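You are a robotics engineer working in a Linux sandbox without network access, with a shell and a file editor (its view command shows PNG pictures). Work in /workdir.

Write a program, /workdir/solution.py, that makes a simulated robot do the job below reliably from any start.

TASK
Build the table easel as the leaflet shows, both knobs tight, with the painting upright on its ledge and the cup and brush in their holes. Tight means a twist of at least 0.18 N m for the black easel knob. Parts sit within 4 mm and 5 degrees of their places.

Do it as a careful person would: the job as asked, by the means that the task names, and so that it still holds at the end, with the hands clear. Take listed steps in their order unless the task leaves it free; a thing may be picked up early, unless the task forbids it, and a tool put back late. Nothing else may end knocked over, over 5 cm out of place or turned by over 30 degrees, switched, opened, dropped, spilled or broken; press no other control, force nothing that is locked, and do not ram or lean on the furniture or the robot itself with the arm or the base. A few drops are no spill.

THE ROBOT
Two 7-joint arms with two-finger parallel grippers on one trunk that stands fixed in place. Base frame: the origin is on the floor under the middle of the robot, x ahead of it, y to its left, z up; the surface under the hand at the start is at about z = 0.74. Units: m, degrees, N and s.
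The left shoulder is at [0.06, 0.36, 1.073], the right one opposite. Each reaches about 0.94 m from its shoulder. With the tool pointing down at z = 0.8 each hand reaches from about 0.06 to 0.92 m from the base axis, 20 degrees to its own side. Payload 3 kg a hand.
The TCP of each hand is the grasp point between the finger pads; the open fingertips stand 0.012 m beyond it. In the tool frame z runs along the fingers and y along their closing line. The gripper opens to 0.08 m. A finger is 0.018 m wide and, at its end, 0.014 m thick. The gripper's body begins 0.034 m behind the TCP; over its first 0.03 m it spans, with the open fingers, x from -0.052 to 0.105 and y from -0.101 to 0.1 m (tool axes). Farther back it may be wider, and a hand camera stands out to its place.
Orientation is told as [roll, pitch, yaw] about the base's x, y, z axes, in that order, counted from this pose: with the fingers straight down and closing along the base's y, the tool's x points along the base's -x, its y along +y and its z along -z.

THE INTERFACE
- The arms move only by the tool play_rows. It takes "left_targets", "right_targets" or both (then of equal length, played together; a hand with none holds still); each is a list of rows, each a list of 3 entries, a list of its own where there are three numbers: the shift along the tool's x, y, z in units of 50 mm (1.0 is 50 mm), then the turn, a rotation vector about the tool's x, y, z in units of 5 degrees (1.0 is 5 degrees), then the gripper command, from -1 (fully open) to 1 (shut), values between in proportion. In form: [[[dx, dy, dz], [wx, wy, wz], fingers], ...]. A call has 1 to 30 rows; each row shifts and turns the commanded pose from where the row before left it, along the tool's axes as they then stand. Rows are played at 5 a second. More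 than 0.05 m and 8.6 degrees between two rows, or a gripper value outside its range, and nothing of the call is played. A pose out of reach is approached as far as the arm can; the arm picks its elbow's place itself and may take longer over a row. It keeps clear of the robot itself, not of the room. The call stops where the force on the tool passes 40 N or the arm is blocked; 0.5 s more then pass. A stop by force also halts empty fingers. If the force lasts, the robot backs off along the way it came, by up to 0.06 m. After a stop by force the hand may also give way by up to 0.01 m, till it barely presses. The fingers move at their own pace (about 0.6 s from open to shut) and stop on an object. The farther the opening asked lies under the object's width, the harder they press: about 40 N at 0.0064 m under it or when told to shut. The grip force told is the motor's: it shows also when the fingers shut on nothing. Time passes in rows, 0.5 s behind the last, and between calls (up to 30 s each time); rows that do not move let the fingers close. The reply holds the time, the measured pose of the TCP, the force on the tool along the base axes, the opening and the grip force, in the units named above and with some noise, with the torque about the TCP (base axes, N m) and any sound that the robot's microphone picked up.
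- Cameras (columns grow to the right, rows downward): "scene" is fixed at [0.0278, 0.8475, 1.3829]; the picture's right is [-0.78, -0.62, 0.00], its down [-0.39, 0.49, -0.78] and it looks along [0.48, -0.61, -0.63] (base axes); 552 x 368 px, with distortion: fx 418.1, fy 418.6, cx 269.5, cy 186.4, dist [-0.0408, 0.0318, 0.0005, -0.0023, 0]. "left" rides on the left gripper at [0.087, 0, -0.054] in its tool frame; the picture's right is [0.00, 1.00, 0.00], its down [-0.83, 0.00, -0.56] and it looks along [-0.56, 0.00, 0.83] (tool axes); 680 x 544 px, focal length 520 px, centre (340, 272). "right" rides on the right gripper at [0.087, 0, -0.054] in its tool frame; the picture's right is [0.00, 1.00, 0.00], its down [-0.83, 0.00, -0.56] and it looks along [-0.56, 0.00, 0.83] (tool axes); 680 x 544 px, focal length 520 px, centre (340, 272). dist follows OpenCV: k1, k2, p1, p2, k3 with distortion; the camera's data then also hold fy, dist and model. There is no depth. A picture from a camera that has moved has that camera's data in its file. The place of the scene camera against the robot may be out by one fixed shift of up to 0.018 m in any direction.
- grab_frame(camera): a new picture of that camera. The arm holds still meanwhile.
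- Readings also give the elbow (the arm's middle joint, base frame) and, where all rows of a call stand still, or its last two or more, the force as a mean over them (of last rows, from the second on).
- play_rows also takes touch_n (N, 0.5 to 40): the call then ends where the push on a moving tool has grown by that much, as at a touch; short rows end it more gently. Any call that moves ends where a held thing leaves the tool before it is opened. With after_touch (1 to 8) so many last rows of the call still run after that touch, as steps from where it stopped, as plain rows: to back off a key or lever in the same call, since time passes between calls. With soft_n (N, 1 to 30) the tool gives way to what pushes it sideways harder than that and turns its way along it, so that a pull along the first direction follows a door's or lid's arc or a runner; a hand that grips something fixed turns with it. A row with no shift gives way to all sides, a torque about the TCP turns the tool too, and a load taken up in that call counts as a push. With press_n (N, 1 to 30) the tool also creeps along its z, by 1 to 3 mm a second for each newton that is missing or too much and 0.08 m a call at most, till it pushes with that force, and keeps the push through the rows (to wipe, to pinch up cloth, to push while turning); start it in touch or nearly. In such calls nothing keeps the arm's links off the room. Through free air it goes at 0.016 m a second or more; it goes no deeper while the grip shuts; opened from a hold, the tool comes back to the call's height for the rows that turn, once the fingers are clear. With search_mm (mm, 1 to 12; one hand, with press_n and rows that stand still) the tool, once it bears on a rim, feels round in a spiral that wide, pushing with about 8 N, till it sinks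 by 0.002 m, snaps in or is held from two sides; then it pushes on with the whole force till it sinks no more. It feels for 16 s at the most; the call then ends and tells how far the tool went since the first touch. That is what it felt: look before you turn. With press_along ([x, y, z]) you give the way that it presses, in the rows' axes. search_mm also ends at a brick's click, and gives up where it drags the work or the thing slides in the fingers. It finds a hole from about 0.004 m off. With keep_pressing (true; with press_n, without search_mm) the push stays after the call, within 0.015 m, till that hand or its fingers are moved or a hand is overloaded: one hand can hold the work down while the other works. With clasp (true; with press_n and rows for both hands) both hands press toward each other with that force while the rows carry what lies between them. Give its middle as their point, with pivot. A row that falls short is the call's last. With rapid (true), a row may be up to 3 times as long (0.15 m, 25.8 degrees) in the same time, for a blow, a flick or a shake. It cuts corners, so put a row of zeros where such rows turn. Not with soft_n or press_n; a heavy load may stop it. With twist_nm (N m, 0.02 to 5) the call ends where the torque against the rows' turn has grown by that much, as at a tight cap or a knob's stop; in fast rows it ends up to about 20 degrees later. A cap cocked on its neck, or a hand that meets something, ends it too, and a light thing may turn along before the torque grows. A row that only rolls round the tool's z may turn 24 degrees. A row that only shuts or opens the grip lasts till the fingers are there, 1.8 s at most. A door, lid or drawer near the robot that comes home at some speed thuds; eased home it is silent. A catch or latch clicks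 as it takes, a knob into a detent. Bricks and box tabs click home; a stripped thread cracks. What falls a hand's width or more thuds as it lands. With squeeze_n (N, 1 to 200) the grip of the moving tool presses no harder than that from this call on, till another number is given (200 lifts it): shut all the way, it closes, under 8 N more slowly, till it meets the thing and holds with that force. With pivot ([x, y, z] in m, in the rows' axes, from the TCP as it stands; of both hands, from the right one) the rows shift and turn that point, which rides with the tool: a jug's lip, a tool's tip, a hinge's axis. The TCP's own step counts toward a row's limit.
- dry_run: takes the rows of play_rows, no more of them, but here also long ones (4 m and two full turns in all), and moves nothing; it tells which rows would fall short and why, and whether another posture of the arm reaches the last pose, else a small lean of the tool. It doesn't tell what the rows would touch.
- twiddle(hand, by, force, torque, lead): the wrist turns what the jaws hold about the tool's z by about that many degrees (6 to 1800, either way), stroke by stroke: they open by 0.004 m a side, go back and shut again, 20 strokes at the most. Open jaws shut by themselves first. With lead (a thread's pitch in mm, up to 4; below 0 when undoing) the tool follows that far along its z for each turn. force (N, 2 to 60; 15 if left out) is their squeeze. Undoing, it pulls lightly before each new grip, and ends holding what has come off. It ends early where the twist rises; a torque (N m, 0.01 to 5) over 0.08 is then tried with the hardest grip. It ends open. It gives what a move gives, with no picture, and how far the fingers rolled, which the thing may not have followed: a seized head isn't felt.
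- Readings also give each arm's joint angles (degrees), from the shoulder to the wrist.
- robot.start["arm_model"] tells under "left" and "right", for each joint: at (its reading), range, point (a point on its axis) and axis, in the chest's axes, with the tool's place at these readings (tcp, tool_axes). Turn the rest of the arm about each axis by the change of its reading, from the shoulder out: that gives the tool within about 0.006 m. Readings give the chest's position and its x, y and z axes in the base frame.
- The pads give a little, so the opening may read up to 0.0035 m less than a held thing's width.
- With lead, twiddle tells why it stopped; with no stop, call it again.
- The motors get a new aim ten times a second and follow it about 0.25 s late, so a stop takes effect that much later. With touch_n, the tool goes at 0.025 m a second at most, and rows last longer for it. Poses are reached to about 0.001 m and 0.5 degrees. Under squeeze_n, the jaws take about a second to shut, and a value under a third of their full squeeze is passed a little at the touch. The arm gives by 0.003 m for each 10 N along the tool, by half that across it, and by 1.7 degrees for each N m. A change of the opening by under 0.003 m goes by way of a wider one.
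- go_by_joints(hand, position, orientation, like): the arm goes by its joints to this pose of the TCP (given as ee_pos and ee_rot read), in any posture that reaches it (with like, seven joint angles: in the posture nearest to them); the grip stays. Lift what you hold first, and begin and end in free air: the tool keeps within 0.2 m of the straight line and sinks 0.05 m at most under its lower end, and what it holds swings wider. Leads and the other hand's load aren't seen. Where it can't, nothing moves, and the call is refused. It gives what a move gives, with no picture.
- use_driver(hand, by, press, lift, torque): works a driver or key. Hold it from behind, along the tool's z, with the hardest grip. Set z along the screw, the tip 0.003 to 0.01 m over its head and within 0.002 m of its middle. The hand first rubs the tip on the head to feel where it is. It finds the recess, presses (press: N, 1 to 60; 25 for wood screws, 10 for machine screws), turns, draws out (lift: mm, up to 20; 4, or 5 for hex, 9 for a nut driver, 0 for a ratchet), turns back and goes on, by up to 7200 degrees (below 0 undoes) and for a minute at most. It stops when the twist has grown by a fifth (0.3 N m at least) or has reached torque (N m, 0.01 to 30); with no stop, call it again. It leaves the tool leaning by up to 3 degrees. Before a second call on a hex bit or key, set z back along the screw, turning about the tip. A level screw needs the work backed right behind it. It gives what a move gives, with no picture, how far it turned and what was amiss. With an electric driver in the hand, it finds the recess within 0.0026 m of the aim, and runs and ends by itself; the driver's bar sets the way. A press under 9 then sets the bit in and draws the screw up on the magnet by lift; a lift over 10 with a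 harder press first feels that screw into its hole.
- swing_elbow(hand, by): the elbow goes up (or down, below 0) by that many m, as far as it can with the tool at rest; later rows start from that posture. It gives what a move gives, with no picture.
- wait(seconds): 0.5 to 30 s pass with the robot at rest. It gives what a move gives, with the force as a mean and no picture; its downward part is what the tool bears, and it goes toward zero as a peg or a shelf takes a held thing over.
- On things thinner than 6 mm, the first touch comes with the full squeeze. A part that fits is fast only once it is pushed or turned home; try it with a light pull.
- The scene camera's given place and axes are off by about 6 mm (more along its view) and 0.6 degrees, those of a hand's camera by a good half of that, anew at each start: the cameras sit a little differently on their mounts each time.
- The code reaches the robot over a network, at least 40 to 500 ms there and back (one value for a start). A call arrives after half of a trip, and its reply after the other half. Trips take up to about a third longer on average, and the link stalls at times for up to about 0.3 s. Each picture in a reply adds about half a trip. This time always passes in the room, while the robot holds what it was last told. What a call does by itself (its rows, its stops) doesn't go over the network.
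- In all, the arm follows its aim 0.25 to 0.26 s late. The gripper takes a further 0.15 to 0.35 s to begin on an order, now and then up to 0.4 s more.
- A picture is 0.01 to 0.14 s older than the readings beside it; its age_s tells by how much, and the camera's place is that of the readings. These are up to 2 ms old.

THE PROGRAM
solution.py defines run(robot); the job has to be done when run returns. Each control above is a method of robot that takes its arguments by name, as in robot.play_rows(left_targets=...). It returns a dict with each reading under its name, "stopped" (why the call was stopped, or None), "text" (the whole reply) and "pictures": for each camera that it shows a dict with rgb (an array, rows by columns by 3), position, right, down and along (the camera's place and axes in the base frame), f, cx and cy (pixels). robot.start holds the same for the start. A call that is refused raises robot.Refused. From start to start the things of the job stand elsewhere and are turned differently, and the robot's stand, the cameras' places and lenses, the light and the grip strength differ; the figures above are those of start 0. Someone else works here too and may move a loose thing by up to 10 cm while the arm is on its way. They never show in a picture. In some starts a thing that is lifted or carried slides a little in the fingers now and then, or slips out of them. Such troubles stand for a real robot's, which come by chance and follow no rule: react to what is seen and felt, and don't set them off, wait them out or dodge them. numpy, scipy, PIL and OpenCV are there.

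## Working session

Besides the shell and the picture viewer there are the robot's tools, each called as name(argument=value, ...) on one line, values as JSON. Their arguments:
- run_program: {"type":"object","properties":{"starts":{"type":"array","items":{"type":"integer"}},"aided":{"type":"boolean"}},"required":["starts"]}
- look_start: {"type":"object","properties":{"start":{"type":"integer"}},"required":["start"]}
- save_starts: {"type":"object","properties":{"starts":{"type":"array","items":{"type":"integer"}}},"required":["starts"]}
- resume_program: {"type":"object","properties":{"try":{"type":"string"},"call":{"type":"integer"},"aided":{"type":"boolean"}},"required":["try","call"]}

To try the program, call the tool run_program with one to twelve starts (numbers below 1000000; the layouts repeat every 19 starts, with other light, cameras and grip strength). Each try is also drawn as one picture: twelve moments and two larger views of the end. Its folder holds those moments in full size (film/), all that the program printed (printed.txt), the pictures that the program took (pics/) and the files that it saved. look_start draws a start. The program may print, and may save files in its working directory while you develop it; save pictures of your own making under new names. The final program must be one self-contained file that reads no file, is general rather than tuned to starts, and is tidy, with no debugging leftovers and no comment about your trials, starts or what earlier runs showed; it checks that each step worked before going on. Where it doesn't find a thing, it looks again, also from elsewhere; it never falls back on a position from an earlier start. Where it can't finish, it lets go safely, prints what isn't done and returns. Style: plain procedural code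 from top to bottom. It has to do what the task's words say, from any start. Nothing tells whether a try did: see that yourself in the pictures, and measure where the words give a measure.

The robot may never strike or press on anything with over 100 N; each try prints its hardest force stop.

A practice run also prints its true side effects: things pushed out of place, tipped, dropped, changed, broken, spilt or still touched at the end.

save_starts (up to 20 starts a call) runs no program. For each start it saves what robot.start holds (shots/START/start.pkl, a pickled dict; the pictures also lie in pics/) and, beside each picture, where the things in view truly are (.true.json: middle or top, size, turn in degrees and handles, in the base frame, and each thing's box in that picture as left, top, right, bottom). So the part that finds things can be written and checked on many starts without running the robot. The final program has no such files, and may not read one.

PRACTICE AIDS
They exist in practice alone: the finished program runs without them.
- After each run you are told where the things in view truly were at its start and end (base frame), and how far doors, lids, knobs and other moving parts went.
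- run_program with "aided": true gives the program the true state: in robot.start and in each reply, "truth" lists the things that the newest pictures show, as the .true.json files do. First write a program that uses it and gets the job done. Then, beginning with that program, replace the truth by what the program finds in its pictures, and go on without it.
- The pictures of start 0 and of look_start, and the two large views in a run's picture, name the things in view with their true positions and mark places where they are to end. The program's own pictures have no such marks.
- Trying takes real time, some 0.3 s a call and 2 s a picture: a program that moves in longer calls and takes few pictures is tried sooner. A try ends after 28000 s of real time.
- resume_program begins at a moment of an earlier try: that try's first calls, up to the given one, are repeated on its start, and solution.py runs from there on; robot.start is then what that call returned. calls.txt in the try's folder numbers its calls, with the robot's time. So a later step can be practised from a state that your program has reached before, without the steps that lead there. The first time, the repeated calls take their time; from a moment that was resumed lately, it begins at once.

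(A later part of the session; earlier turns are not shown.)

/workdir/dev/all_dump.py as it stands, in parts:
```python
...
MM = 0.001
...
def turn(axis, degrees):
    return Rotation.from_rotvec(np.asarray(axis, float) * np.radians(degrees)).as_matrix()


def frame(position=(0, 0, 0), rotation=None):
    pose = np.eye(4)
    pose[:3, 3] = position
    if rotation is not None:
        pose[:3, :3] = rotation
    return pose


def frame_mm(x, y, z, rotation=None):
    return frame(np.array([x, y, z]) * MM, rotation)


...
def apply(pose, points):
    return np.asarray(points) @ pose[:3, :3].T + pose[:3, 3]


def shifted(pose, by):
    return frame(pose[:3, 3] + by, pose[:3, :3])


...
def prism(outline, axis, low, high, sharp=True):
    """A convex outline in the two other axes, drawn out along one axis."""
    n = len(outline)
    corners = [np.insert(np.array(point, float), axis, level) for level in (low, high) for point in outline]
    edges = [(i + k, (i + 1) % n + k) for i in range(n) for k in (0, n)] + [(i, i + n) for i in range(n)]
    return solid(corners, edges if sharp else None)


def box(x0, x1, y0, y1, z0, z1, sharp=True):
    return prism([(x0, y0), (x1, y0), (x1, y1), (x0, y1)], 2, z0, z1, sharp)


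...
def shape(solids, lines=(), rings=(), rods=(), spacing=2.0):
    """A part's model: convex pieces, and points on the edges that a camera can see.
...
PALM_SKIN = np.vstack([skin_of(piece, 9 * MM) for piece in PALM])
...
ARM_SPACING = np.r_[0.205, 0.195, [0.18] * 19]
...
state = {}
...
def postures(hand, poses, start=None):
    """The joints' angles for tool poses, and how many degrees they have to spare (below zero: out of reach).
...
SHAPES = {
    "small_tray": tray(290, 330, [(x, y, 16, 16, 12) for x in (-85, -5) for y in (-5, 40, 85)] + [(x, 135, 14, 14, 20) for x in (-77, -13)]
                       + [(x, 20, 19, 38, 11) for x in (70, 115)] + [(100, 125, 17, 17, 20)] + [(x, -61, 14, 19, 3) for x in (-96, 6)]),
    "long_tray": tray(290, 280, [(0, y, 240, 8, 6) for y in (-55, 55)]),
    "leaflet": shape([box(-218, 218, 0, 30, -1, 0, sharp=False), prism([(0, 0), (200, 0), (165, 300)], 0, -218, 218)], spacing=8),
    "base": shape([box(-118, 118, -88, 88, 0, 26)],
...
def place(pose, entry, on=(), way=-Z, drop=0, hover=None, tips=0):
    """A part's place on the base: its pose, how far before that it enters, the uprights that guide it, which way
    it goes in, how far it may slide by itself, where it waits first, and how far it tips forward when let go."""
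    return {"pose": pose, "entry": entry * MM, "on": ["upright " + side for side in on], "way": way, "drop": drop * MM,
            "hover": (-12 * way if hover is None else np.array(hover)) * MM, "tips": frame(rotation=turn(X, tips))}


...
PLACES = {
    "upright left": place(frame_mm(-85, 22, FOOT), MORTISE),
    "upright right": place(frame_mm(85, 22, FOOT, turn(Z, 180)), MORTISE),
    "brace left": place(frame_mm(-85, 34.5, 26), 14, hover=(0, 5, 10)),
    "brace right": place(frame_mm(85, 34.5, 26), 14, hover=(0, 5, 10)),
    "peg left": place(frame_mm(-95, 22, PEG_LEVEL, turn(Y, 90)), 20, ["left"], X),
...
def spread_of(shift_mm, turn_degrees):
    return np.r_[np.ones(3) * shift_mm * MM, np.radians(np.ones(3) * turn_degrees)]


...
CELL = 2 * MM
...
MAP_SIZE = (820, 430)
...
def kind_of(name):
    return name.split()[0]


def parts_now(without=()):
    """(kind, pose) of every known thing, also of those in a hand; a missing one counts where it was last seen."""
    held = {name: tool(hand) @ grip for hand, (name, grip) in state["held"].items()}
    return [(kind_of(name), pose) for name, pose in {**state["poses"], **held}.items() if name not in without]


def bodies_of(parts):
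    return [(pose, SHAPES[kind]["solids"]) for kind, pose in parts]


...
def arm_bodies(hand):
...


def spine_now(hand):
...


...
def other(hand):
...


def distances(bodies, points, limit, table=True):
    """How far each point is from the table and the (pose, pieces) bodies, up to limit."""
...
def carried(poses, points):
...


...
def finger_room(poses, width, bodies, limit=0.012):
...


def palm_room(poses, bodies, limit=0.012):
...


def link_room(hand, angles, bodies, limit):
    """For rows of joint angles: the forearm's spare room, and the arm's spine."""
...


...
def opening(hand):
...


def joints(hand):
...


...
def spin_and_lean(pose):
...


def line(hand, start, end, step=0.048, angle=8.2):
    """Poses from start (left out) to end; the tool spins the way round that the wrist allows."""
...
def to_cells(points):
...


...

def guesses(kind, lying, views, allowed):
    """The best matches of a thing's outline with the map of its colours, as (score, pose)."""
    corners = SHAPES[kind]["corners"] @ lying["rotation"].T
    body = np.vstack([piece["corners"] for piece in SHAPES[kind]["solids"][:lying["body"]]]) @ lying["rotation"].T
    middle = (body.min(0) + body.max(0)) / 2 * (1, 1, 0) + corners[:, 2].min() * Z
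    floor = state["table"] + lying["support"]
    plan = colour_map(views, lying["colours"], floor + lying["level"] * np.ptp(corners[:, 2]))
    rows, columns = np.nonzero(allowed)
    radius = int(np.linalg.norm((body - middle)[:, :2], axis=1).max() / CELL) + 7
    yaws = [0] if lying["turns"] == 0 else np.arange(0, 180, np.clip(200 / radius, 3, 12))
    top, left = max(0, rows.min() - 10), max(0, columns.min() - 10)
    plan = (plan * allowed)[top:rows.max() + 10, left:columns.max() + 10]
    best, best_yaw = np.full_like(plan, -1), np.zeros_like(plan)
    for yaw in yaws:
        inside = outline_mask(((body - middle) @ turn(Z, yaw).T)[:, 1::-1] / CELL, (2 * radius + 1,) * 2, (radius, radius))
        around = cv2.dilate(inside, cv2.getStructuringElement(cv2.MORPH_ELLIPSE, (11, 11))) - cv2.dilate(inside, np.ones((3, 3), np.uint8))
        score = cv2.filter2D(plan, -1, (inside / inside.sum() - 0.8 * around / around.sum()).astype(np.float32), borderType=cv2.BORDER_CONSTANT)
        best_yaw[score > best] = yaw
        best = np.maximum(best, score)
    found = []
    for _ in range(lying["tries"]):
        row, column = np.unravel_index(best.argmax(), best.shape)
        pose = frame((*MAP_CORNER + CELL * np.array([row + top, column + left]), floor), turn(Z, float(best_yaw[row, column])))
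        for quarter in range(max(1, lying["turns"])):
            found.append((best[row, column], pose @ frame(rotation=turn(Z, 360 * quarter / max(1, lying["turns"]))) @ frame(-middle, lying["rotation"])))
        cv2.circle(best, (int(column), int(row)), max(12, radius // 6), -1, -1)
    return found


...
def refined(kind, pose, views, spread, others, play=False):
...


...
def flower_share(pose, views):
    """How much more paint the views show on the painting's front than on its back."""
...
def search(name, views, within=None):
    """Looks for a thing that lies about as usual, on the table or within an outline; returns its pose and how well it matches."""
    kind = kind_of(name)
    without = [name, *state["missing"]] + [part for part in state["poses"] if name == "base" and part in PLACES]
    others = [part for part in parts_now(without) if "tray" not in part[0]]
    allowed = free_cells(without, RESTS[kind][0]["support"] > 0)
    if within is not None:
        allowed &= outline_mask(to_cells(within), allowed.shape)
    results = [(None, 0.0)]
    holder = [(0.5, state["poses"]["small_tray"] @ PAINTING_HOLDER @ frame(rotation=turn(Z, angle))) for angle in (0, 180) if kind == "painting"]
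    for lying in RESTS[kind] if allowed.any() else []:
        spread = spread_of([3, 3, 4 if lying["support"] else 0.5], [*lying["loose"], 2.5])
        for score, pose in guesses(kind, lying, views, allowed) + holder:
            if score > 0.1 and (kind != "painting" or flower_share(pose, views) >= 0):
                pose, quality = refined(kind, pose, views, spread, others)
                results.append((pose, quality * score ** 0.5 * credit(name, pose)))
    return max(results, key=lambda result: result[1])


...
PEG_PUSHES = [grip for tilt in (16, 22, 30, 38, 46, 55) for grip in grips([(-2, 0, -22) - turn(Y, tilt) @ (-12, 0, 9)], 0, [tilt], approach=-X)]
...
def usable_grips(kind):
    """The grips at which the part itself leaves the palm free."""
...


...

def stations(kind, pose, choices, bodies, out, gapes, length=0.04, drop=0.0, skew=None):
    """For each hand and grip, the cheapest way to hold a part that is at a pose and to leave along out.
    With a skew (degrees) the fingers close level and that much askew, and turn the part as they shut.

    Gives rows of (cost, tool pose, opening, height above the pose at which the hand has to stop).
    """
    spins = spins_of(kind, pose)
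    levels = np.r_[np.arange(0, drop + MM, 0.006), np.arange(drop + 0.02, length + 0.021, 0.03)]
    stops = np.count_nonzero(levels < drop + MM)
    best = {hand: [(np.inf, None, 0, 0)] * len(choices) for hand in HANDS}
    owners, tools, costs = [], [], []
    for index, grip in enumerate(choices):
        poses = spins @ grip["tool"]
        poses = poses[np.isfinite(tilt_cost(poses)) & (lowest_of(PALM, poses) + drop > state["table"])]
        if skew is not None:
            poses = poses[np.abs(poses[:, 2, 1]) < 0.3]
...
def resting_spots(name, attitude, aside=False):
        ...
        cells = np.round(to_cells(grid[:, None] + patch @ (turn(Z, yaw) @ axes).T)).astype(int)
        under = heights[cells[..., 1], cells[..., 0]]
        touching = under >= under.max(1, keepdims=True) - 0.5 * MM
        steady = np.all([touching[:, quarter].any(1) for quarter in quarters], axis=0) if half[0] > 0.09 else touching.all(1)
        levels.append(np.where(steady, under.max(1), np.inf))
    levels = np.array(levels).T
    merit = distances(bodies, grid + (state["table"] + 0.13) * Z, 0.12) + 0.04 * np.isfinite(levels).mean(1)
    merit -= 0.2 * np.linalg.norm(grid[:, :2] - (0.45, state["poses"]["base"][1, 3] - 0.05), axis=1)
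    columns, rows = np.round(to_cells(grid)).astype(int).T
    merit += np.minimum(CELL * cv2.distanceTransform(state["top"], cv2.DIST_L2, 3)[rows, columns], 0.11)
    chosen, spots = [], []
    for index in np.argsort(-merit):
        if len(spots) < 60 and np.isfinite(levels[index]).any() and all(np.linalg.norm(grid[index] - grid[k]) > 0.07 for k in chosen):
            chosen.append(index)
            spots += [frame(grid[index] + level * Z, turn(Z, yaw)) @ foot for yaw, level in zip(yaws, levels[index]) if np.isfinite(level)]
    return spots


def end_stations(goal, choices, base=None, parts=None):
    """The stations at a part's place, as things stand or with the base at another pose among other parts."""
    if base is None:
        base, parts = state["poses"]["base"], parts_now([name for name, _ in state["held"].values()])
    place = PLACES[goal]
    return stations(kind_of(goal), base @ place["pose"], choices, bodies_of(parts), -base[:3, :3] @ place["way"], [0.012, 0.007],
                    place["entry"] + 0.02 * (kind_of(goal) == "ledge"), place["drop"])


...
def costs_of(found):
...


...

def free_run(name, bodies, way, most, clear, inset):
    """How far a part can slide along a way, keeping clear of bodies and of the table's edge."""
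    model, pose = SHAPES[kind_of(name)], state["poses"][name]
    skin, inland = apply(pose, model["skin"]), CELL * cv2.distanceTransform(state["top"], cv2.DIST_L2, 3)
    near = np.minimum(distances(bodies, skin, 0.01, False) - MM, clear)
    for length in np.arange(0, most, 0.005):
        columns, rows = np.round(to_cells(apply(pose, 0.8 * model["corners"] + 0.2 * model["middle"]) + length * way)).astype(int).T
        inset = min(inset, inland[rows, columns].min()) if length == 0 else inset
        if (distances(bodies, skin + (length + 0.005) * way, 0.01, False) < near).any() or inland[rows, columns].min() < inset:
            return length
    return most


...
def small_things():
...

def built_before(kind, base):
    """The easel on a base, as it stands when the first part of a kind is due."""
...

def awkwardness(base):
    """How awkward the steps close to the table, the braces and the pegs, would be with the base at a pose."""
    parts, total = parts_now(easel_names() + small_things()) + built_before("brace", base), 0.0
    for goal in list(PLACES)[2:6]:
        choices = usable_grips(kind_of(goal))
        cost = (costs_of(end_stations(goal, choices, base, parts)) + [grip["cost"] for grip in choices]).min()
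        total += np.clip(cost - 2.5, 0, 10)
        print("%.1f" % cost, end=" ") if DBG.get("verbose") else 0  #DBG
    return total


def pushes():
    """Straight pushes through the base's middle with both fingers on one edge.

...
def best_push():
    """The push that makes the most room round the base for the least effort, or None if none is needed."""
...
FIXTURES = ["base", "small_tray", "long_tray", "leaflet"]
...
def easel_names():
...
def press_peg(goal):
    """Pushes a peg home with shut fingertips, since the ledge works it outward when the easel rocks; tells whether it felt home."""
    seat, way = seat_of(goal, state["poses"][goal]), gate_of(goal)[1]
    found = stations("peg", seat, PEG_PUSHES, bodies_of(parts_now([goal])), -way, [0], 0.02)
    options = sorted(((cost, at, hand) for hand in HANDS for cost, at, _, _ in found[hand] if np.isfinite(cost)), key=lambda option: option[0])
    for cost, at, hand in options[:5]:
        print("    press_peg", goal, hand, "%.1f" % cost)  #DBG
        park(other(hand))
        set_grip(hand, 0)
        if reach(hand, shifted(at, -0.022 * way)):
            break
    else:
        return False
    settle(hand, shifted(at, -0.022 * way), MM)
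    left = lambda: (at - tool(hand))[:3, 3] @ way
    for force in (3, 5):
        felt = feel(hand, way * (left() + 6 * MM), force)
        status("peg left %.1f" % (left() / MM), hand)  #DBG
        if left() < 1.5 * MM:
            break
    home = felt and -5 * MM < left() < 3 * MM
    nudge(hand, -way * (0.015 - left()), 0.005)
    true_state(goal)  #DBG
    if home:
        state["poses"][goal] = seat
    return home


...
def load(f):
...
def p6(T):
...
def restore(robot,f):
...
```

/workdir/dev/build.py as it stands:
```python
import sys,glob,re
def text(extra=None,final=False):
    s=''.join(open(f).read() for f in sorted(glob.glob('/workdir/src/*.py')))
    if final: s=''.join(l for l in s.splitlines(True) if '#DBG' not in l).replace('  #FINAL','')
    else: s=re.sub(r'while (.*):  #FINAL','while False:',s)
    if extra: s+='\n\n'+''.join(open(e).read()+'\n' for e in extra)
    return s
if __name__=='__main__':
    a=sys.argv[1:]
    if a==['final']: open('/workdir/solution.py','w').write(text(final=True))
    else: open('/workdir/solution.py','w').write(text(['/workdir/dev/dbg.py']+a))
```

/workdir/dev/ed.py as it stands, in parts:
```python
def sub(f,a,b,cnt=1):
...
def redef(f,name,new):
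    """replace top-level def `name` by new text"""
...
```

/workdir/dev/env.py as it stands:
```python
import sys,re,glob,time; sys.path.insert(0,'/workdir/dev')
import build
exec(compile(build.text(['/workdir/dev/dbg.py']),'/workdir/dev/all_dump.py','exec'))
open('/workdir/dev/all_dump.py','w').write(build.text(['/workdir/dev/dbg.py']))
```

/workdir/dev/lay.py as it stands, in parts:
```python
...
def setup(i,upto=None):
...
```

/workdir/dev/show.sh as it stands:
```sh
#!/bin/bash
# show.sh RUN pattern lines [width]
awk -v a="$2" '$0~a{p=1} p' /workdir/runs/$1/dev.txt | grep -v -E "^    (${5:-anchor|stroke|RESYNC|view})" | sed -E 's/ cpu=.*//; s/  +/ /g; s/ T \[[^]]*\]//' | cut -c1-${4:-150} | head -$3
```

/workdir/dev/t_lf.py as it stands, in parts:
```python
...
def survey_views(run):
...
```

View /workdir/dev/a.png

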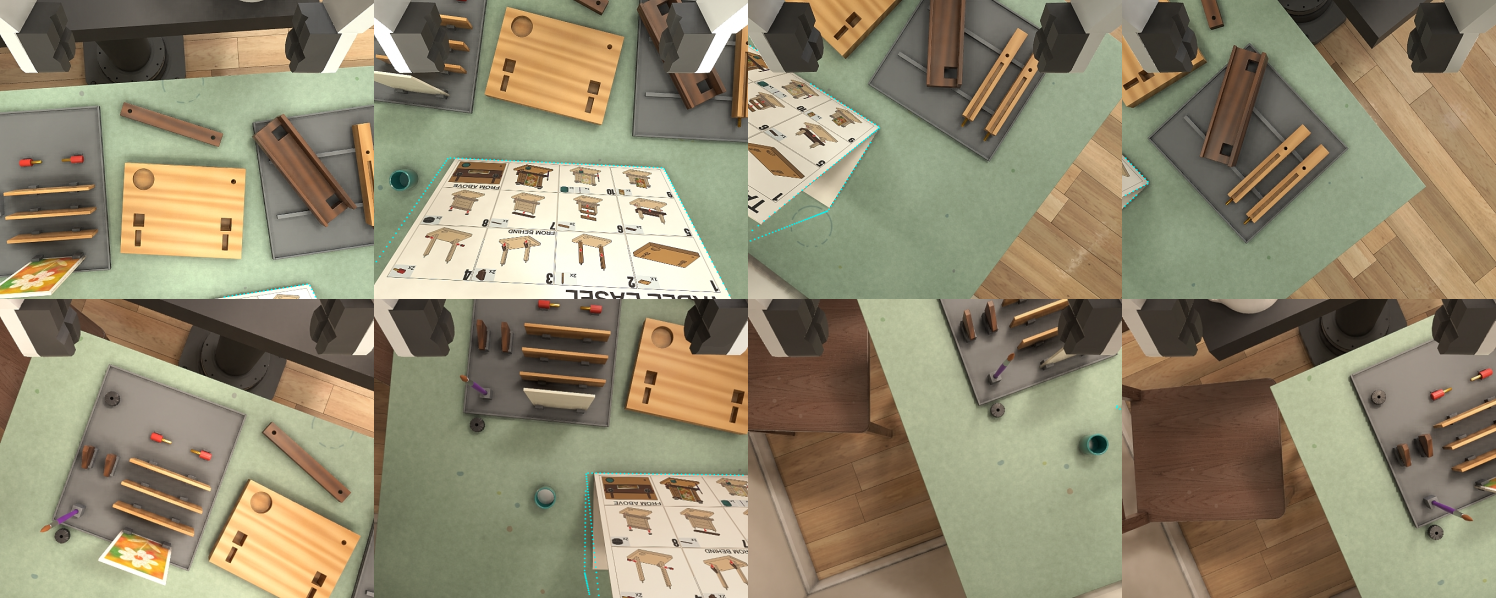

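```bash
cd /workdir/dev; export OMP_NUM_THREADS=1 OPENBLAS_NUM_THREADS=1; cat ed.py; cat > t_lf2.py <<'EOF'
from t_lf import *
runs=['049_start0','049_start3','049_start12','049_start16','049_start1','049_start10']
data=[]
for r in runs:
    v=survey_views(r); data.append((v,dict(state['mount']),dict(state['poses']),dict(state['bracket'])))
for w,y,z in [(218,165,300),(210,165,300),(210,150,262),(210,140,262),(210,130,268),(210,150,257),(207,165,300),(213,165,300),(210,160,300),(210,170,300)]:
    SHAPES['leaflet']=shape([box(-w, w, 0, 30, -1, 0, sharp=False), prism([(0, 0), (200, 0), (y, z)], 0, -w, w)], spacing=8); out=[]
    for r,(v,m,P,B) in zip(runs,data):
        state['mount']=m; state['poses']=P; state['bracket']=B
        p0=P['leaflet'] if r!='049_start12' else frame_mm(727,217,741,turn(Z,-85))
        fs=[refined('leaflet',p0@frame_mm(d,0,0),v,spread_of([3,3,0.5],[0.5,0.5,2.5]),parts_now(['leaflet'])) for d in (-8,0,8)]
        out.append(max(f[1] for f in fs))
    print(w,y,z,np.array(out),np.mean(out))
EOF
python3 t_lf2.py
```

```text
def sub(f,a,b,cnt=1):
    f='/workdir/src/'+[x for x in __import__('os').listdir('/workdir/src') if x.startswith(f)][0] if len(f)==2 else f
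    s=open(f).read(); assert a in s,(f,a); open(f,'w').write(s.replace(a,b) if cnt==0 else s.replace(a,b,cnt))
def redef(f,name,new):
    """replace top-level def `name` by new text"""
    import re
    f='/workdir/src/'+[x for x in __import__('os').listdir('/workdir/src') if x.startswith(f)][0]
    s=open(f).read(); a=s.index('\ndef %s('%name)+1
    m=re.search(r'\n\n\n|\n*\Z',s[a:]); b=a+m.start()
    open(f,'w').write(s[:a]+new.strip('\n')+s[b:] if new.strip() else s[:a]+s[b:].lstrip('\n'))
218 165 300 [0.69 0.63 0.7  0.71 0.78 0.7 ] 0.7016364168560983
210 165 300 [0.94 0.81 0.91 0.91 0.93 0.94] 0.9062332309449728
210 150 262 [0.94 0.92 0.87 0.94 0.95 0.91] 0.9225874880192672
210 140 262 [0.95 0.75 0.93 0.91 0.95 0.89] 0.8962225219508553
210 130 268 [0.71 0.64 0.63 0.62 0.83 0.73] 0.692474246006047
210 150 257 [0.94 0.79 0.84 0.9  0.93 0.84] 0.8763521177429885
207 165 300 [0.7  0.63 0.76 0.82 0.79 0.82] 0.7529987346221948
213 165 300 [0.75 0.65 0.74 0.76 0.82 0.76] 0.7466404644972494
210 160 300 [0.94 0.81 0.92 0.91 0.95 0.93] 0.9084003744987776
210 170 300 [0.94 0.81 0.91 0.92 0.93 0.93] 0.9051122722501792
```

```bash
cd /workdir; cp -r src src_c11; cd dev; export OMP_NUM_THREADS=1 OPENBLAS_NUM_THREADS=1; python3 - <<'EOF'
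from ed import *
sub('20','box(-218, 218, 0, 30, -1, 0, sharp=False), prism([(0, 0), (200, 0), (165, 300)], 0, -218, 218)','box(-210, 210, 0, 30, -1, 0, sharp=False), prism([(0, 0), (200, 0), (165, 300)], 0, -210, 210)')
sub('50','''            if score > 0.1 and (kind != "painting" or flower_share(pose, views) >= 0):''','''            if score > 0.1 and inland(apply(pose, SHAPES[kind]["middle"])) > 0 and (kind != "painting" or flower_share(pose, views) >= 0):''')
sub('50','''def guesses(kind''','''def inland(points):
    """How far points are from the table's edge; 0 for those beyond it."""
    columns, rows = np.round(np.clip(to_cells(points), 0, np.array(MAP_SIZE) - 1)).astype(int).T
    return CELL * cv2.distanceTransform(np.pad(state["top"][1:-1, 1:-1], 1), cv2.DIST_L2, 3)[rows, columns]


def guesses(kind''')
EOF
grep -n "inland\|distanceTransform" ../src/*.py; cat > t_lf3.py <<'EOF'
from t_lf import *
for r in sorted(glob.glob('/workdir/runs/04[469]_start*'),key=lambda r:int(r.split('start')[1])%19):
    r=r.split('/')[-1]
    try: views=survey_views(r)
    except Exception as e: print(r,e); continue
    state['poses']={k:state['poses'][k] for k in FIXTURES[:3]}; state['missing']=set()
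    p,v=search('leaflet',views); print(int(r.split('start')[1])%19,r,'%.2f'%v,p6(p).round()[[0,1,5]], 'far edge',(np.nonzero(state['top'].any(1))[0][[0,-1]]*2+160))
EOF
python3 t_lf3.py
```

```text
../src/50_find.py:63:def inland(points):
../src/50_find.py:66:    return CELL * cv2.distanceTransform(np.pad(state["top"][1:-1, 1:-1], 1), cv2.DIST_L2, 3)[rows, columns]
../src/50_find.py:150:            if score > 0.1 and inland(apply(pose, SHAPES[kind]["middle"])) > 0 and (kind != "painting" or flower_share(pose, views) >= 0):
../src/60_plan.py:188:    merit += np.minimum(CELL * cv2.distanceTransform(state["top"], cv2.DIST_L2, 3)[rows, columns], 0.11)
../src/60_plan.py:337:    skin, inland = apply(pose, model["skin"]), CELL * cv2.distanceTransform(state["top"], cv2.DIST_L2, 3)
../src/60_plan.py:341:        inset = min(inset, inland[rows, columns].min()) if length == 0 else inset
../src/60_plan.py:342:        if (distances(bodies, skin + (length + 0.005) * way, 0.01, False) < near).any() or inland[rows, columns].min() < inset:
0 049_start0 0.64 [773. 226. -91.] far edge [ 328 1018]
0 044_start19 0.66 [773. 225. -91.] far edge [ 326 1018]
0 046_start57 0.65 [773. 226. -91.] far edge [ 330 1018]
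1 046_start58 0.68 [855. 205. -81.] far edge [ 426 1018]
1 049_start1 0.64 [857. 204. -81.] far edge [ 430 1018]
2 046_start59 0.53 [ 673.  133. -105.] far edge [ 224 1018]
3 046_start60 0.55 [686. 272. -92.] far edge [ 278 1018]
3 049_start3 0.58 [684. 272. -93.] far edge [ 274 1018]
3 044_start22 0.57 [686. 272. -92.] far edge [ 272 1018]
4 044_start23 0.71 [816. 124. -80.] far edge [ 372 1018]
4 046_start61 0.70 [817. 126. -80.] far edge [ 376 1018]
5 049_start5 0.68 [765. 124. -97.] far edge [ 324 1018]
5 044_start24 0.69 [764. 125. -97.] far edge [ 324 1018]
6 044_start25 0.62 [684. 105. -91.] far edge [ 274 1018]
7 049_start7 0.69 [822. 120. -79.] far edge [ 378 1018]
9 044_start28 0.71 [786.  98. -81.] far edge [ 324 1018]
9 049_start9 0.69 [788.  98. -81.] far edge [ 330 1018]
10 049_start10 0.67 [730.  39. -82.] far edge [ 274 1018]
10 044_start29 0.69 [732.  40. -82.] far edge [ 272 1018]
11 044_start30 0.67 [711. 108. -88.] far edge [ 276 1018]
12 049_start12 0.64 [726. 225. -85.] far edge [ 276 1018]
12 044_start31 0.59 [727. 225. -85.] far edge [ 274 1018]
12 046_start50 0.62 [727. 223. -85.] far edge [ 274 1018]
13 049_start13 0.71 [833. 158. -95.] far edge [ 372 1018]
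13 046_start51 0.71 [833. 158. -95.] far edge [ 376 1018]
044_start33 list index out of range
14 046_start52 0.70 [837. 146. -92.] far edge [ 376 1018]
15 044_start34 0.71 [793. 140. -96.] far edge [ 378 1018]
15 049_start15 0.73 [793. 141. -96.] far edge [ 374 1018]
15 046_start53 0.72 [795. 140. -96.] far edge [ 382 1018]
16 046_start54 0.66 [719. 213. -85.] far edge [ 276 1018]
16 049_start16 0.66 [720. 212. -85.] far edge [ 276 1018]
17 046_start55 0.67 [792. 153. -74.] far edge [ 326 1018]
18 046_start56 0.67 [806. 288. -93.] far edge [ 376 1018]
18 049_start18 0.68 [807. 287. -93.] far edge [ 372 1018]
18 044_start37 0.68 [807. 287. -93.] far edge [ 376 1018]
```

```bash
cd /workdir/dev; export OMP_NUM_THREADS=1 OPENBLAS_NUM_THREADS=1; python3 - <<'EOF'
from ed import *
sub('60','''    columns, rows = np.round(to_cells(grid)).astype(int).T
    merit += np.minimum(CELL * cv2.distanceTransform(state["top"], cv2.DIST_L2, 3)[rows, columns], 0.11)
''','''    merit += np.minimum(inland(grid), 0.11)
''')
redef('60','free_run','''
def free_run(name, bodies, way, most, clear, inset):
    """How far a part can slide along a way, keeping clear of bodies and of the table's edge."""
    model, pose, shifts = SHAPES[kind_of(name)], state["poses"][name], np.arange(0, most + MM, 0.005)[:, None, None] * way
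    room = distances(bodies, apply(pose, model["skin"]) + shifts, 0.01, False)
    shore = inland(apply(pose, 0.8 * model["corners"] + 0.2 * model["middle"]) + shifts).min(0)
    blocked = (room < np.minimum(room[0] - MM, clear)).any(1) | (shore < min(inset, shore[0]))
    return 0.005 * (np.r_[blocked, True].argmax() - 1)
''')
EOF
cat t_plan.py; cat t_way.py; cat lay.py
```

```text
from lay import *
def tl(P): return np.degrees(np.arccos(np.clip(-P[2,2],-1,1)))
def aside(n):
    c,name,hand,grip,s,e,spot=plan_aside([n])
    if np.isfinite(c): print('  aside',n,hand,'%.1f'%c,p6(P[n])[:2],'->',p6(spot)[:3]); P[n]=spot
    else: print('  aside FAIL',n)
for i in map(int,sys.argv[1:]):
    P=setup(i); t=time.time()
    print('start',i,p6(P['base'])[[0,1,5]].round())
    for _ in range(3):
        push=best_push()
        if push is None: break
        for n in push[3]: aside(n)
        P['base']=shifted(P['base'],push[2]); print('  push',push[0],push[2]*1000,'%.1f'%awkwardness(P['base']),'%.0f s'%(time.time()-t))
    for n in ['ledge','rail']+small_things():
        if crowded(n): aside(n)
    steps=list(PLACES); steps[:2]=sorted(steps[:2], key=lambda goal: -(state["poses"]["base"] @ PLACES[goal]["pose"])[:2, 3] @ (1, 0.5))
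    for goal in steps:
        k=kind_of(goal); out=''; first=0; worst=0
        for leg in range(3):
            names=[n for n in P if kind_of(n)==k and n not in PLACES]
            c,name,hand,grip,s,e,spot=plan(names,goal)
            if not np.isfinite(c): out+=' FAIL ends '+str({h:round(min(r[0] for r in DBG['ends'][h]),1) for h in HANDS})+str([{h:round(min(r[0] for r in st[h]),1) for h in HANDS} for st in DBG['starts'].values()]).replace('np.float64',''); name=names[0]; break
            first=c if leg==0 else first; worst=max(worst,s[0],e[0])
            g=grip['tool']; out+=' | %.1f %s %s@%s w%.0f pick %.1f/t%.0f put %.1f/t%.0f%s'%(c,hand[0],name[-1],(g[:3,3]*1000).round().astype(int),grip['width']*1000,s[0],tl(s[1]),e[0],tl(e[1]),' drop%.0f'%(e[3]*1000) if e[3] else '')
            if spot is None: break
            P[name]=spot; out+=' STAND'*int(k=='upright' and spot[2,2]>0.9)
        del P[name]; P[goal]=P['base']@PLACES[goal]['pose']
        print('  %-9s'%goal[:9],out.replace('np.float64','')) if (len(sys.argv)<3 or 'FAIL' in out or 'STAND' in out or first>6.5 or worst>3.4 or (k=='rail' and first>1)) else 0
    print('  %.0f s'%(time.time()-t))
from env import *
def parts_room(hand,poses):
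    poses=np.array(poses); load=state['held'].get(hand); bodies=bodies_of(parts_now(load[:1] if load else ())); mate=arm_bodies(other(hand))
    points,spare,ang=postures(hand,poses); spine=spine_points(points,poses)
    ap=(np.linalg.norm(spine[:,5:,None]-spine_now(other(hand)),axis=-1)-ARM_SPACING)
    ld=distances(bodies+mate,carried(poses,apply(load[1],SHAPES[kind_of(load[0])]['skin'])),0.012).min(1) if load else np.ones(len(poses))*0.012
    print('pos | spin lean | finger palm mate link load spare apart')
    for p,r in zip(poses,np.column_stack([finger_room(poses,opening(hand),bodies)*1000,palm_room(poses,bodies)*1000,(distances(mate,carried(poses,PALM_SKIN[::3]),0.032,False).min(1)-0.02)*1000,
      (distances(bodies,spine[:,5:17],0.012+LINK_RADIUS).min(1)-LINK_RADIUS)*1000,ld*1000,spare,ap.min((1,2))*1000])): print((p[:3,3]*1000).round(),np.r_[spin_and_lean(p)].round(),r.round(1))
def explain(hand,end,rise=0.12):
    start=state['aim'][hand]; top=max(start[2,3],end[2,3])+rise
    c=[start,shifted(start,Z*(top-start[2,3])),shifted(end,Z*(top-end[2,3])),end]
    parts_room(hand,[start]+[p for a,b in zip(c,c[1:]) for p in line(hand,a,b,0.06,30)])
if __name__=='__main__':
    ex=restore(None,'../runs/'+sys.argv[1]); explain(ex['hand'],ex['end'])
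from env import *
def setup(i,upto=None):
    use_start(i); state['poses'],_,state['top']=pickle.load(open(f'found{i}.pkl','rb'))
    P=state['poses']
    for n,p in P.items():
        k=kind_of(n); low=apply(p,SHAPES[k]['corners'])[:,2].min()
        lv=[0.74] if k in('base','small_tray','long_tray','leaflet') else [0.746] if k in('slat','brace','peg','brush','painting') else [0.752] if k=='upright' else [0.74,0.746,0.752]
        if k in('knob','cup'): p[:3,:3]=np.eye(3); low=p[2,3]
        p[2,3]+=min(lv,key=lambda z:abs(z-(low-0.002)))-low
    for g in PLACES if upto else []:
        if g==upto: break
        k=kind_of(g)
        if k!=kind_of(upto): del P[[n for n in P if kind_of(n)==k and n not in PLACES][0]]
        P[g]=P['base']@PLACES[g]['pose']
    return P
def why(name):
    kind=kind_of(name); bodies=bodies_of(parts_now([name])); pose=state['poses'][name]
    for g in usable_grips(kind):
        T=spins_of(kind,pose)@g['tool']; T=T[np.isfinite(tilt_cost(T))]
        if not len(T): continue
        f=finger_room(T,g['width']+0.012,bodies); p=palm_room(T,bodies); a={h:arm_room(h,T,bodies,spine_parked(other(h))) for h in HANDS}
        k=np.minimum(np.minimum(f*4,p),np.maximum(*a.values())).argmax()
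        print(p6(g['tool']).round(),'f %.1f p %.1f'%(f[k]*1e3,p[k]*1e3),*['%s %.1f (%.0f)'%(h,a[h][k]*1e3,postures(h,T[k][None])[1][0]) for h in HANDS],'max',f.max().round(4),p.max().round(4),max(x.max() for x in a.values()).round(4))
```

```bash
cd /workdir/dev; export OMP_NUM_THREADS=1 OPENBLAS_NUM_THREADS=1; python3 - <<'EOF'
from ed import *
sub('50','''    columns, rows = np.round(np.clip(to_cells(points), 0, np.array(MAP_SIZE) - 1)).astype(int).T
''','''    columns, rows = np.moveaxis(np.round(np.clip(to_cells(points), 0, np.array(MAP_SIZE) - 1)).astype(int), -1, 0)
''')
sub('60','+ shifts).min(0)','+ shifts).min(1)')
EOF
cat > t_way.py <<'EOF'
from env import *
def nearest(points,skip=()):
    return min((distances(bodies_of([part]),points,0.1,False).min(),part[0]) for part in parts_now(skip))
def parts_room(hand,poses):
    poses=np.array(poses); load=state['held'].get(hand); skip=load[:1] if load else (); bodies=bodies_of(parts_now(skip)); mate=arm_bodies(other(hand))
    ang,spare=postures(hand,poses); link,spine=link_room(hand,ang,bodies,0.05); link2=link_room(hand,postures(hand,poses,joints(hand))[0],bodies,0.05)[0]
    ap=(np.linalg.norm(spine[:,5:,None]-spine_now(other(hand)),axis=-1)-ARM_SPACING)
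    ld=distances(bodies+mate,carried(poses,apply(load[1],SHAPES[kind_of(load[0])]['skin'])),0.012).min(1) if load else np.ones(len(poses))*0.012
    print('pos | spin lean | finger palm mate link link2 load spare apart')
    for p,r in zip(poses,np.column_stack([finger_room(poses,opening(hand),bodies)*1000,palm_room(poses,bodies)*1000,(distances(mate,carried(poses,PALM_SKIN[::3]),0.032,False).min(1)-0.02)*1000,
      link*1000,link2*1000,ld*1000,spare,ap.min((1,2))*1000])): print((p[:3,3]*1000).round(),np.r_[spin_and_lean(p)].round(),r.round(1),nearest(apply(p,PALM_SKIN),skip)[1])
def explain(hand,end,rise=0.12):
    start=state['aim'][hand]; top=max(start[2,3],end[2,3])+rise
    c=[start,shifted(start,Z*(top-start[2,3])),shifted(end,Z*(top-end[2,3])),end]
    parts_room(hand,[start]+[p for a,b in zip(c,c[1:]) for p in line(hand,a,b,0.04,30)])
if __name__=='__main__':
    ex=restore(None,'../runs/'+sys.argv[1]); print(state['margin'],p6(state['poses']['base']),p6(state['poses']['leaflet'])); explain(ex['hand'],ex['end'],float(sys.argv[2]) if len(sys.argv)>2 else 0.12)
EOF
grep -B1 -A1 "no way" ../runs/049_start13/dev.txt | head -5; ls ../runs/049_start13/c06*; python3 t_way.py 049_start13/c0643.pkl 0.03;  python3 t_way.py 049_start18/c0385.pkl 0.03; python3 t_way.py 049_start18/c1268.pkl 0.03
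```

```text
== call 643 detour t=1313 cpu=106 real=1447 rss=243
== call 645 no way t=1328 cpu=115 real=1469 rss=243
peg left: there is no clear way for the left hand
--
== call 646 detour t=1335 cpu=125 real=1491 rss=243
../runs/049_start13/c0621.pkl
../runs/049_start13/c0643.pkl
../runs/049_start13/c0645.pkl
../runs/049_start13/c0646.pkl
../runs/049_start13/c0683.pkl
../runs/049_start13/c0686.pkl
0.004 [597.   232.4  740.     0.01  -0.   173.28] [833.05 165.9  745.49  -0.94  -0.06 -95.13]
pos | spin lean | finger palm mate link link2 load spare apart
[490.  76. 797.] [-57.  23.  15.   0.] [ 12.   12.   12.   50.   50.   12.   57.9 388.1] slat
[490.  76. 819.] [-57.  23.  15.   0.] [ 12.   12.   12.   50.   50.   12.   57.5 387.6] slat
[490.  76. 840.] [-57.  23.  15.   0.] [ 12.   12.   12.   50.   50.   12.   57.2 386.9] upright
[522.  92. 840.] [-52.  17.  17.   0.] [ 12.   12.   12.   50.   50.   12.   59.3 424.8] upright
[553. 107. 840.] [-46.  11.  19.   0.] [ 12.   12.   12.   50.   50.   12.   60.3 458.8] upright
[585. 122. 840.] [-41.   6.  21.   0.] [ 12.   -9.4  12.   34.3  32.9  12.   61.  488.1] upright
[617. 138. 840.] [-36.  -0.  24.   0.] [ 12.  -10.4  12.    9.8   9.8  12.   60.2 513.5] upright
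[648. 153. 840.] [-30.  -6.  26.   0.] [  1.6 -10.1  12.    5.3   5.3  12.   53.2 532.8] upright
[680. 168. 840.] [-25. -12.  28.   0.] [ -5.2 -11.   12.   15.8  15.4  12.   42.8 546.4] upright
[712. 183. 840.] [-19. -18.  30.   0.] [  8.4   0.2  12.   26.6  26.   -0.6  28.7 558.9] upright
[743. 199. 840.] [-14. -24.  32.   0.] [ 12.   12.   12.   40.9  43.5  12.   -1.1 563.5] upright
[743. 199. 810.] [-14. -24.  32.   0.] [ 12.   12.   12.   31.2  31.   12.   -6.3 560.2] upright
0.004 [630.28 247.57 740.     0.     0.01 161.89] [805.98 278.93 745.8   -0.95  -0.05 -93.05]
pos | spin lean | finger palm mate link link2 load spare apart
[526. -74. 802.] [-89.  18.   0.   0.] [ 12.   12.   12.   50.   50.   12.   55.1 307.6] slat
[526. -74. 841.] [-89.  18.   0.   0.] [ 12.   12.   12.   50.   50.   12.   59.1 306.5] brush
[553. -46. 841.] [-81.  19.   2.   0.] [ 12.   12.   12.   50.   50.   12.   58.5 336.5] painting
[579. -18. 841.] [-72.  20.   3.   0.] [ 12.   12.   12.   50.   50.   12.   56.4 364.5] painting
[605.  10. 841.] [-64.  21.   5.   0.] [ 12.    1.9  12.   50.   50.   12.   53.6 389.7] painting
[631.  38. 841.] [-55.  22.   6.   0.] [ 12.   -0.1  12.   50.   50.   12.   49.9 411.8] painting
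[657.  66. 841.] [-47.  23.   7.   0.] [ 12.    2.9  12.   50.   50.   12.   45.3 430.3] painting
[684.  94. 841.] [-39.  24.   9.   0.] [ 12.   -5.8  12.   50.   50.   12.   39.6 444.9] painting
[710. 122. 841.] [-30.  25.  10.   0.] [ 12.   -4.4  12.   50.   50.   12.   32.3 455.4] painting
[736. 150. 841.] [-22.  26.  12.   0.] [ 12.   -5.2  12.   43.4  43.9  12.   22.4 462. ] painting
[762. 178. 841.] [-14.  27.  13.   0.] [ 12.    3.9  12.   30.3  30.2  12.    5.  470.7] upright
[762. 178. 811.] [-14.  27.  13.   0.] [ 12.    3.9  12.   11.2  11.5  12.    2.5 471.1] upright
0.004 [631.07 246.96 740.     0.     0.03 161.95] [805.98 278.93 745.8   -0.95  -0.05 -93.05]
pos | spin lean | finger palm mate link link2 load spare apart
[ 516.  283. 1105.] [-48.   3.   3.   0.] [ 12.   12.   12.   50.   50.   12.   41.6 534.5] base
[ 516.  283. 1135.] [-48.   3.   3.   0.] [ 12.   12.   12.   50.   50.   12.   45.1 534.1] base
[ 552.  268. 1135.] [-43.   6.   4.   0.] [ 12.   12.   12.   50.   50.   12.   53.4 534.5] base
[ 588.  253. 1135.] [-38.  10.   5.   0.] [ 12.   12.   12.   50.   50.   12.   62.7 534.9] base
[ 624.  238. 1135.] [-34.  13.   5.   0.] [ 12.   12.   12.   50.   50.   12.   62.8 534.6] base
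[ 661.  223. 1135.] [-29.  16.   6.   0.] [ 12.   12.   12.   50.   50.   12.   50.4 531. ] base
[ 697.  207. 1135.] [-24.  19.   7.   0.] [ 12.   12.   12.   50.   50.   12.   34.8 516.2] base
[ 733.  192. 1135.] [-19.  23.   8.   0.] [ 12.   12.   12.   50.   50.   12.    8.3 489.2] base
[ 769.  177. 1135.] [-15.  26.   9.   0.] [ 12.   12.   12.   50.   50.   12.  -90.  475.2] base
[ 769.  177. 1099.] [-15.  26.   9.   0.] [ 12.   12.   12.   50.   50.   12.  -90.  476.6] base
[ 769.  177. 1063.] [-15.  26.   9.   0.] [ 12.   12.   12.   50.   50.   12.  -90.  472.7] knob
[ 769.  177. 1027.] [-15.  26.   9.   0.] [ 12.   12.   12.   50.   50.   12.  -90.  472.8] knob
[769. 177. 990.] [-15.  26.   9.   0.] [ 12.   12.   12.   50.   50.   12.    3.4 473.2] knob
[769. 177. 954.] [-15.  26.   9.   0.] [ 12.   12.   12.   50.   50.   12.   10.3 473.7] knob
[769. 177. 918.] [-15.  26.   9.   0.] [ 12.   12.   12.   50.   50.   12.   13.6 473.5] knob
[769. 177. 882.] [-15.  26.   9.   0.] [ 12.    0.2  12.   50.   50.   12.   15.1 472.7] rail
[769. 177. 845.] [-15.  26.   9.   0.] [ 12.    1.6  12.   26.3   1.1  12.   15.1 471.7] upright
[769. 177. 809.] [-15.  26.   9.   0.] [ 12.    1.5  12.    1.2   0.2  12.   13.5 470.8] upright
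```

```bash
cd /workdir/dev; export OMP_NUM_THREADS=1 OPENBLAS_NUM_THREADS=1; cat > t_mk.py <<'EOF'
from t_lf import *
best={}
for r in sorted(glob.glob('/workdir/runs/04[4569]_start*')):
    if glob.glob(r+'/c*.pkl') and glob.glob(r+'/v008.pkl'): best[int(r.split('start')[1])%19]=r.split('/')[-1]
for i,r in sorted(best.items()):
    views=survey_views(r); P=dict(state['poses']); state['poses']={k:P[k] for k in FIXTURES[:3]}; state['missing']=set()
    P['leaflet']=search('leaflet',views)[0]
    pickle.dump((P,None,state['top']),open('found%d.pkl'%i,'wb')); print(i,r,len(P),end='; ')
EOF
python3 t_mk.py; cat > t_aw.py <<'EOF'
from lay import *
for i in map(int,sys.argv[1:]):
    P=setup(i); state['margin']=4*MM; t=time.time()
    print(i,p6(P['base'])[[0,1,5]].round(),end=' : ')
    DBG['verbose']=1; awkwardness(P['base']); DBG['verbose']=0
    for _ in range(3):
        push=best_push()
        if push is None: break
        for n in push[3]: P[n]=frame((0.5,-0.6,0.74))
        P['base']=shifted(P['base'],push[2]); print('| push',push[0][0],(push[2][:2]*1000).round(),push[3],end=' ')
        DBG['verbose']=1; awkwardness(P['base']); DBG['verbose']=0
    print('%.0fs'%(time.time()-t),flush=True)
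EOF
echo; (python3 t_aw.py 0 1 2 3 4 5 6 7 8 9 > o1.txt &  python3 t_aw.py 10 11 12 13 14 15 16 17 18 > o2.txt; wait); cat o1.txt o2.txt
```

```text
0 049_start0 20; 1 049_start1 20; 2 046_start59 20; 3 049_start3 20; 4 046_start61 20; 5 049_start5 20; 6 045_start44 20; 7 049_start7 20; 8 045_start46 20; 9 049_start9 20; 10 049_start10 20; 11 045_start49 20; 12 049_start12 20; 13 049_start13 20; 14 046_start52 20; 15 049_start15 20; 16 049_start16 20; 17 046_start55 20; 18 049_start18 20; 
0 [592. 234. -89.] : 2.5 3.9 1.1 1.5 | push l [-9. 24.] [] 2.4 1.1 1.1 1.1 7s
1 [560. 177.   1.] : 1.2 1.4 1.1 1.1 1s
2 [453. 136.  -5.] : 3.2 1.4 2.5 1.1 1s
3 [547. 238. -84.] : inf inf 1.1 2.0 | push l [-63.  15.] ['knob 1', 'knob 2'] 1.0 1.0 1.1 1.1 19s
4 [581. 142. -92.] : 1.0 1.8 1.1 1.1 1s
5 [534. 144.  25.] : 1.4 3.1 1.1 1.1 1s
6 [496. 130. -87.] : 1.0 1.7 1.1 1.1 1s
7 [656. 131. -84.] : inf inf 1.1 2.1 | push l [-63.  15.] [] 1.0 1.6 1.1 1.1 18s
8 [489. 207.   5.] : 3.1 1.5 2.3 1.1 1s
9 [593. 148. -94.] : inf 2.6 1.1 1.1 | push l [-37.  16.] [] 1.2 1.1 1.1 1.1 5s
10 [389.  31. -85.] : 1.0 1.0 1.1 1.1 1s
11 [491.  95. -90.] : 1.0 1.0 1.1 1.1 1s
12 [538. 190. -97.] : 4.6 inf 1.1 1.1 | push r [-32.  15.] [] 1.1 1.0 1.1 1.2 6s
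13 [638. 198. 173.] : 3.3 1.4 inf 1.1 | push l [-6. 29.] [] 1.4 1.4 2.7 1.5 10s
14 [631. 162.   2.] : 1.6 1.2 1.1 1.6 1s
15 [ 642.  141. -104.] : inf inf 1.3 1.1 | push l [-65.   5.] [] 2.5 2.0 1.1 1.1 16s
16 [536. 179.   2.] : 2.1 1.0 1.1 1.1 1s
17 [531. 146. -18.] : 1.4 1.0 1.1 1.1 1s
18 [631. 247. 162.] : 2.2 1.4 2.4 1.5 1s
```

```bash
cd /workdir/dev; export OMP_NUM_THREADS=1 OPENBLAS_NUM_THREADS=1; python3 - <<'EOF'
from ed import *
sub('60','gapes, length=0.04, drop=0.0, skew=None)','gapes, length=0.05, drop=0.0, skew=None)')
sub('60','np.arange(drop + 0.02, length + 0.021, 0.03)]','np.arange(drop + 0.02, length - MM, 0.03), length]')
sub('60','''                    place["entry"] + 0.02 * (kind_of(goal) == "ledge"), place["drop"])''','''                    place["entry"] - place["hover"] @ place["way"], place["drop"])


def peg_stations(seat, parts):
    """The stations from which shut fingers push a peg home."""
    return stations("peg", seat, PEG_PUSHES, bodies_of(parts), -seat[:3, 2], [0], 0.022)''')
sub('80','''stations("peg", seat, PEG_PUSHES, bodies_of(parts_now([goal])), -way, [0], 0.02)''','''peg_stations(seat, parts_now([goal]))''')
redef('60','awkwardness','''
def awkwardness(base):
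    """How awkward the steps close to the table, the braces and the pegs, would be with the base at a pose."""
    rest, costs = parts_now(easel_names() + small_things()), []
    for goal in list(PLACES)[2:6]:
        choices = usable_grips(kind_of(goal))
        costs.append((costs_of(end_stations(goal, choices, base, rest + built_before("brace", base))) + [grip["cost"] for grip in choices]).min())
        if kind_of(goal) == "peg":
            framework = [part for part in built_before("painting", base) if part[0] != "peg"]
            costs[-1] += costs_of(peg_stations(base @ PLACES[goal]["pose"], [part for part in rest if part[0] not in ("slat", "ledge", "rail")] + framework)).min()
    print(np.round(costs, 1), end=" ") if DBG.get("verbose") else 0  #DBG
    return np.clip(np.array(costs) - 2.5, 0, 10).sum()
''')
EOF
(python3 t_aw.py 0 1 2 3 4 5 6 7 8 9 > o1.txt &  python3 t_aw.py 10 11 12 13 14 15 16 17 18 > o2.txt; wait); cat o1.txt o2.txt
```

```text
0 [592. 234. -89.] : [2.5 3.9 1.6 5.6] | push l [-9. 24.] [] [2.4 1.1 1.6 2. ] 9s
1 [560. 177.   1.] : [1.2 1.4 1.6 1.7] 2s
2 [453. 136.  -5.] : [3.2 1.4 6.6 1.7] | push r [30. -3.] [] [2.4 1.3 2.5 1.7] 8s
3 [547. 238. -84.] : [inf inf 1.6 inf] | push l [-63.  15.] ['knob 1', 'knob 2'] [1.  1.  1.6 1.7] 26s
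4 [581. 142. -92.] : [1.  1.8 1.6 1.7] 2s
5 [534. 144.  25.] : [1.4 3.1 1.6 1.6] 2s
6 [496. 130. -87.] : [1.  1.7 1.6 1.7] 2s
7 [656. 131. -84.] : [inf inf 1.7 inf] | push l [-63.  15.] [] [1.  1.6 1.6 1.7] 24s
8 [489. 207.   5.] : [3.2 1.5 5.6 1.7] | push r [30.  3.] [] [2.2 1.5 2.4 1.7] 7s
9 [593. 148. -94.] : [inf 2.6 1.6 2.6] | push l [-37.  16.] [] [1.2 1.1 1.6 1.7] 6s
10 [389.  31. -85.] : [1.  1.  1.7 1.7] 2s
11 [491.  95. -90.] : [1.  1.  1.6 1.7] 2s
12 [538. 190. -97.] : [4.6 inf 1.6 2.6] | push r [-32.  15.] [] [1.1 1.  1.6 1.8] 9s
13 [638. 198. 173.] : [3.3 1.4 inf 1.7] | push l [-40.  20.] [] [2.  1.4 2.7 1.7] 19s
14 [631. 162.   2.] : [1.6 1.2 1.6 3.3] 2s
15 [ 642.  141. -104.] : [inf inf 1.8 1.7] | push l [-65.   5.] [] [2.5 2.  1.6 1.7] 23s
16 [536. 179.   2.] : [2.1 1.  1.7 2.5] 2s
17 [531. 146. -18.] : [1.4 1.  1.6 1.7] 2s
18 [631. 247. 162.] : [2.2 1.4 inf 2.3] | push l [-44.  24.] [] [1.4 1.4 2.  2.4] 7s
```

```bash
cd /workdir/dev; export OMP_NUM_THREADS=1 OPENBLAS_NUM_THREADS=1; ./show.sh 049_start10 'plan.*painting' 14 210; ./show.sh 049_start9 'FORCED DROP cup' 100 210 | grep -E "painting|FORCED" | head; grep -h "slipped" ../runs/04[0-6]_start*/dev.txt | awk '{print $(NF-5)}' | sort | uniq -c;  ls -d ../runs/04[0-6]_start* | wc -l
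```

```text
 plan 0.0 painting right [ 0. 0. 153.5 180. 0. 0. ] drop 0
 last look 1.00 [ 1.13 -0.88 -0.57]
 pick painting width 3.0 [-0.24 -0.07 -0.03 0.01 -0.01 0.04] dz 0.0 9.75 0.0
painting placed: the painting slipped out of the fingers
== call 1312 trouble t=2443
 find painting 0.95 [478.43 10.6 766.66 21.97 -0.06 -79.49] [([0.451, 0.005, 0.836], -79.0, 22)] [185, 186, 187]
 look_at painting 0.95 [ 0.61 -0.45 1.11 0.11 0.11 0.21]
painting placed: no grip suits the painting
== call 1333 trouble t=2488
 swing 10 -> 5 [-1.7 -0.77 -0.41 -0.29 0.1 0.1 ]
 look_at painting 0.94 [ 0.32 0.12 -1.12 -0.02 0.06 -0.02]
painting placed: no grip suits the painting
== call 1346 trouble t=2513
 look_at painting 0.95 [-0.43 -0.21 0.05 -0.01 0.01 -0.02]
FORCED DROP cup [443. 21. 961.] 17 28
 TRUE painting placed [ 11.36 -67.63 -105.82] yaw 0.0 tilt 129 base err [0.02 0.75 0.34]
 TRUE painting placed [ 11.36 -67.63 -105.82] yaw 0.0 tilt 129 base err [0.74 1.19 0.43]
painting placed: the painting is not where it was
 find painting placed astray 1.17 [427.12 155.34 741.75 -51.27 0.06 -93.51] [([0.485, 0.151, 0.789], -94.0, 129)] [209, 210, 211]
 look_at painting placed astray 0.99 [-0.25 0.07 -0.25 -0.27 -0.14 0.06]
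painting placed: no grip suits the painting
 look_at painting placed astray 0.98 [-0.05 0.19 0.2 -0. 0. 0.01]
painting placed: no grip suits the painting
 look_at painting placed astray 0.96 [-0.15 -0.2 -0.11 0.09 -0.05 -0.08]
      4 brace
      1 brush
      3 knob
      3 ledge
      1 peg
      3 slat
      3 upright
62
```

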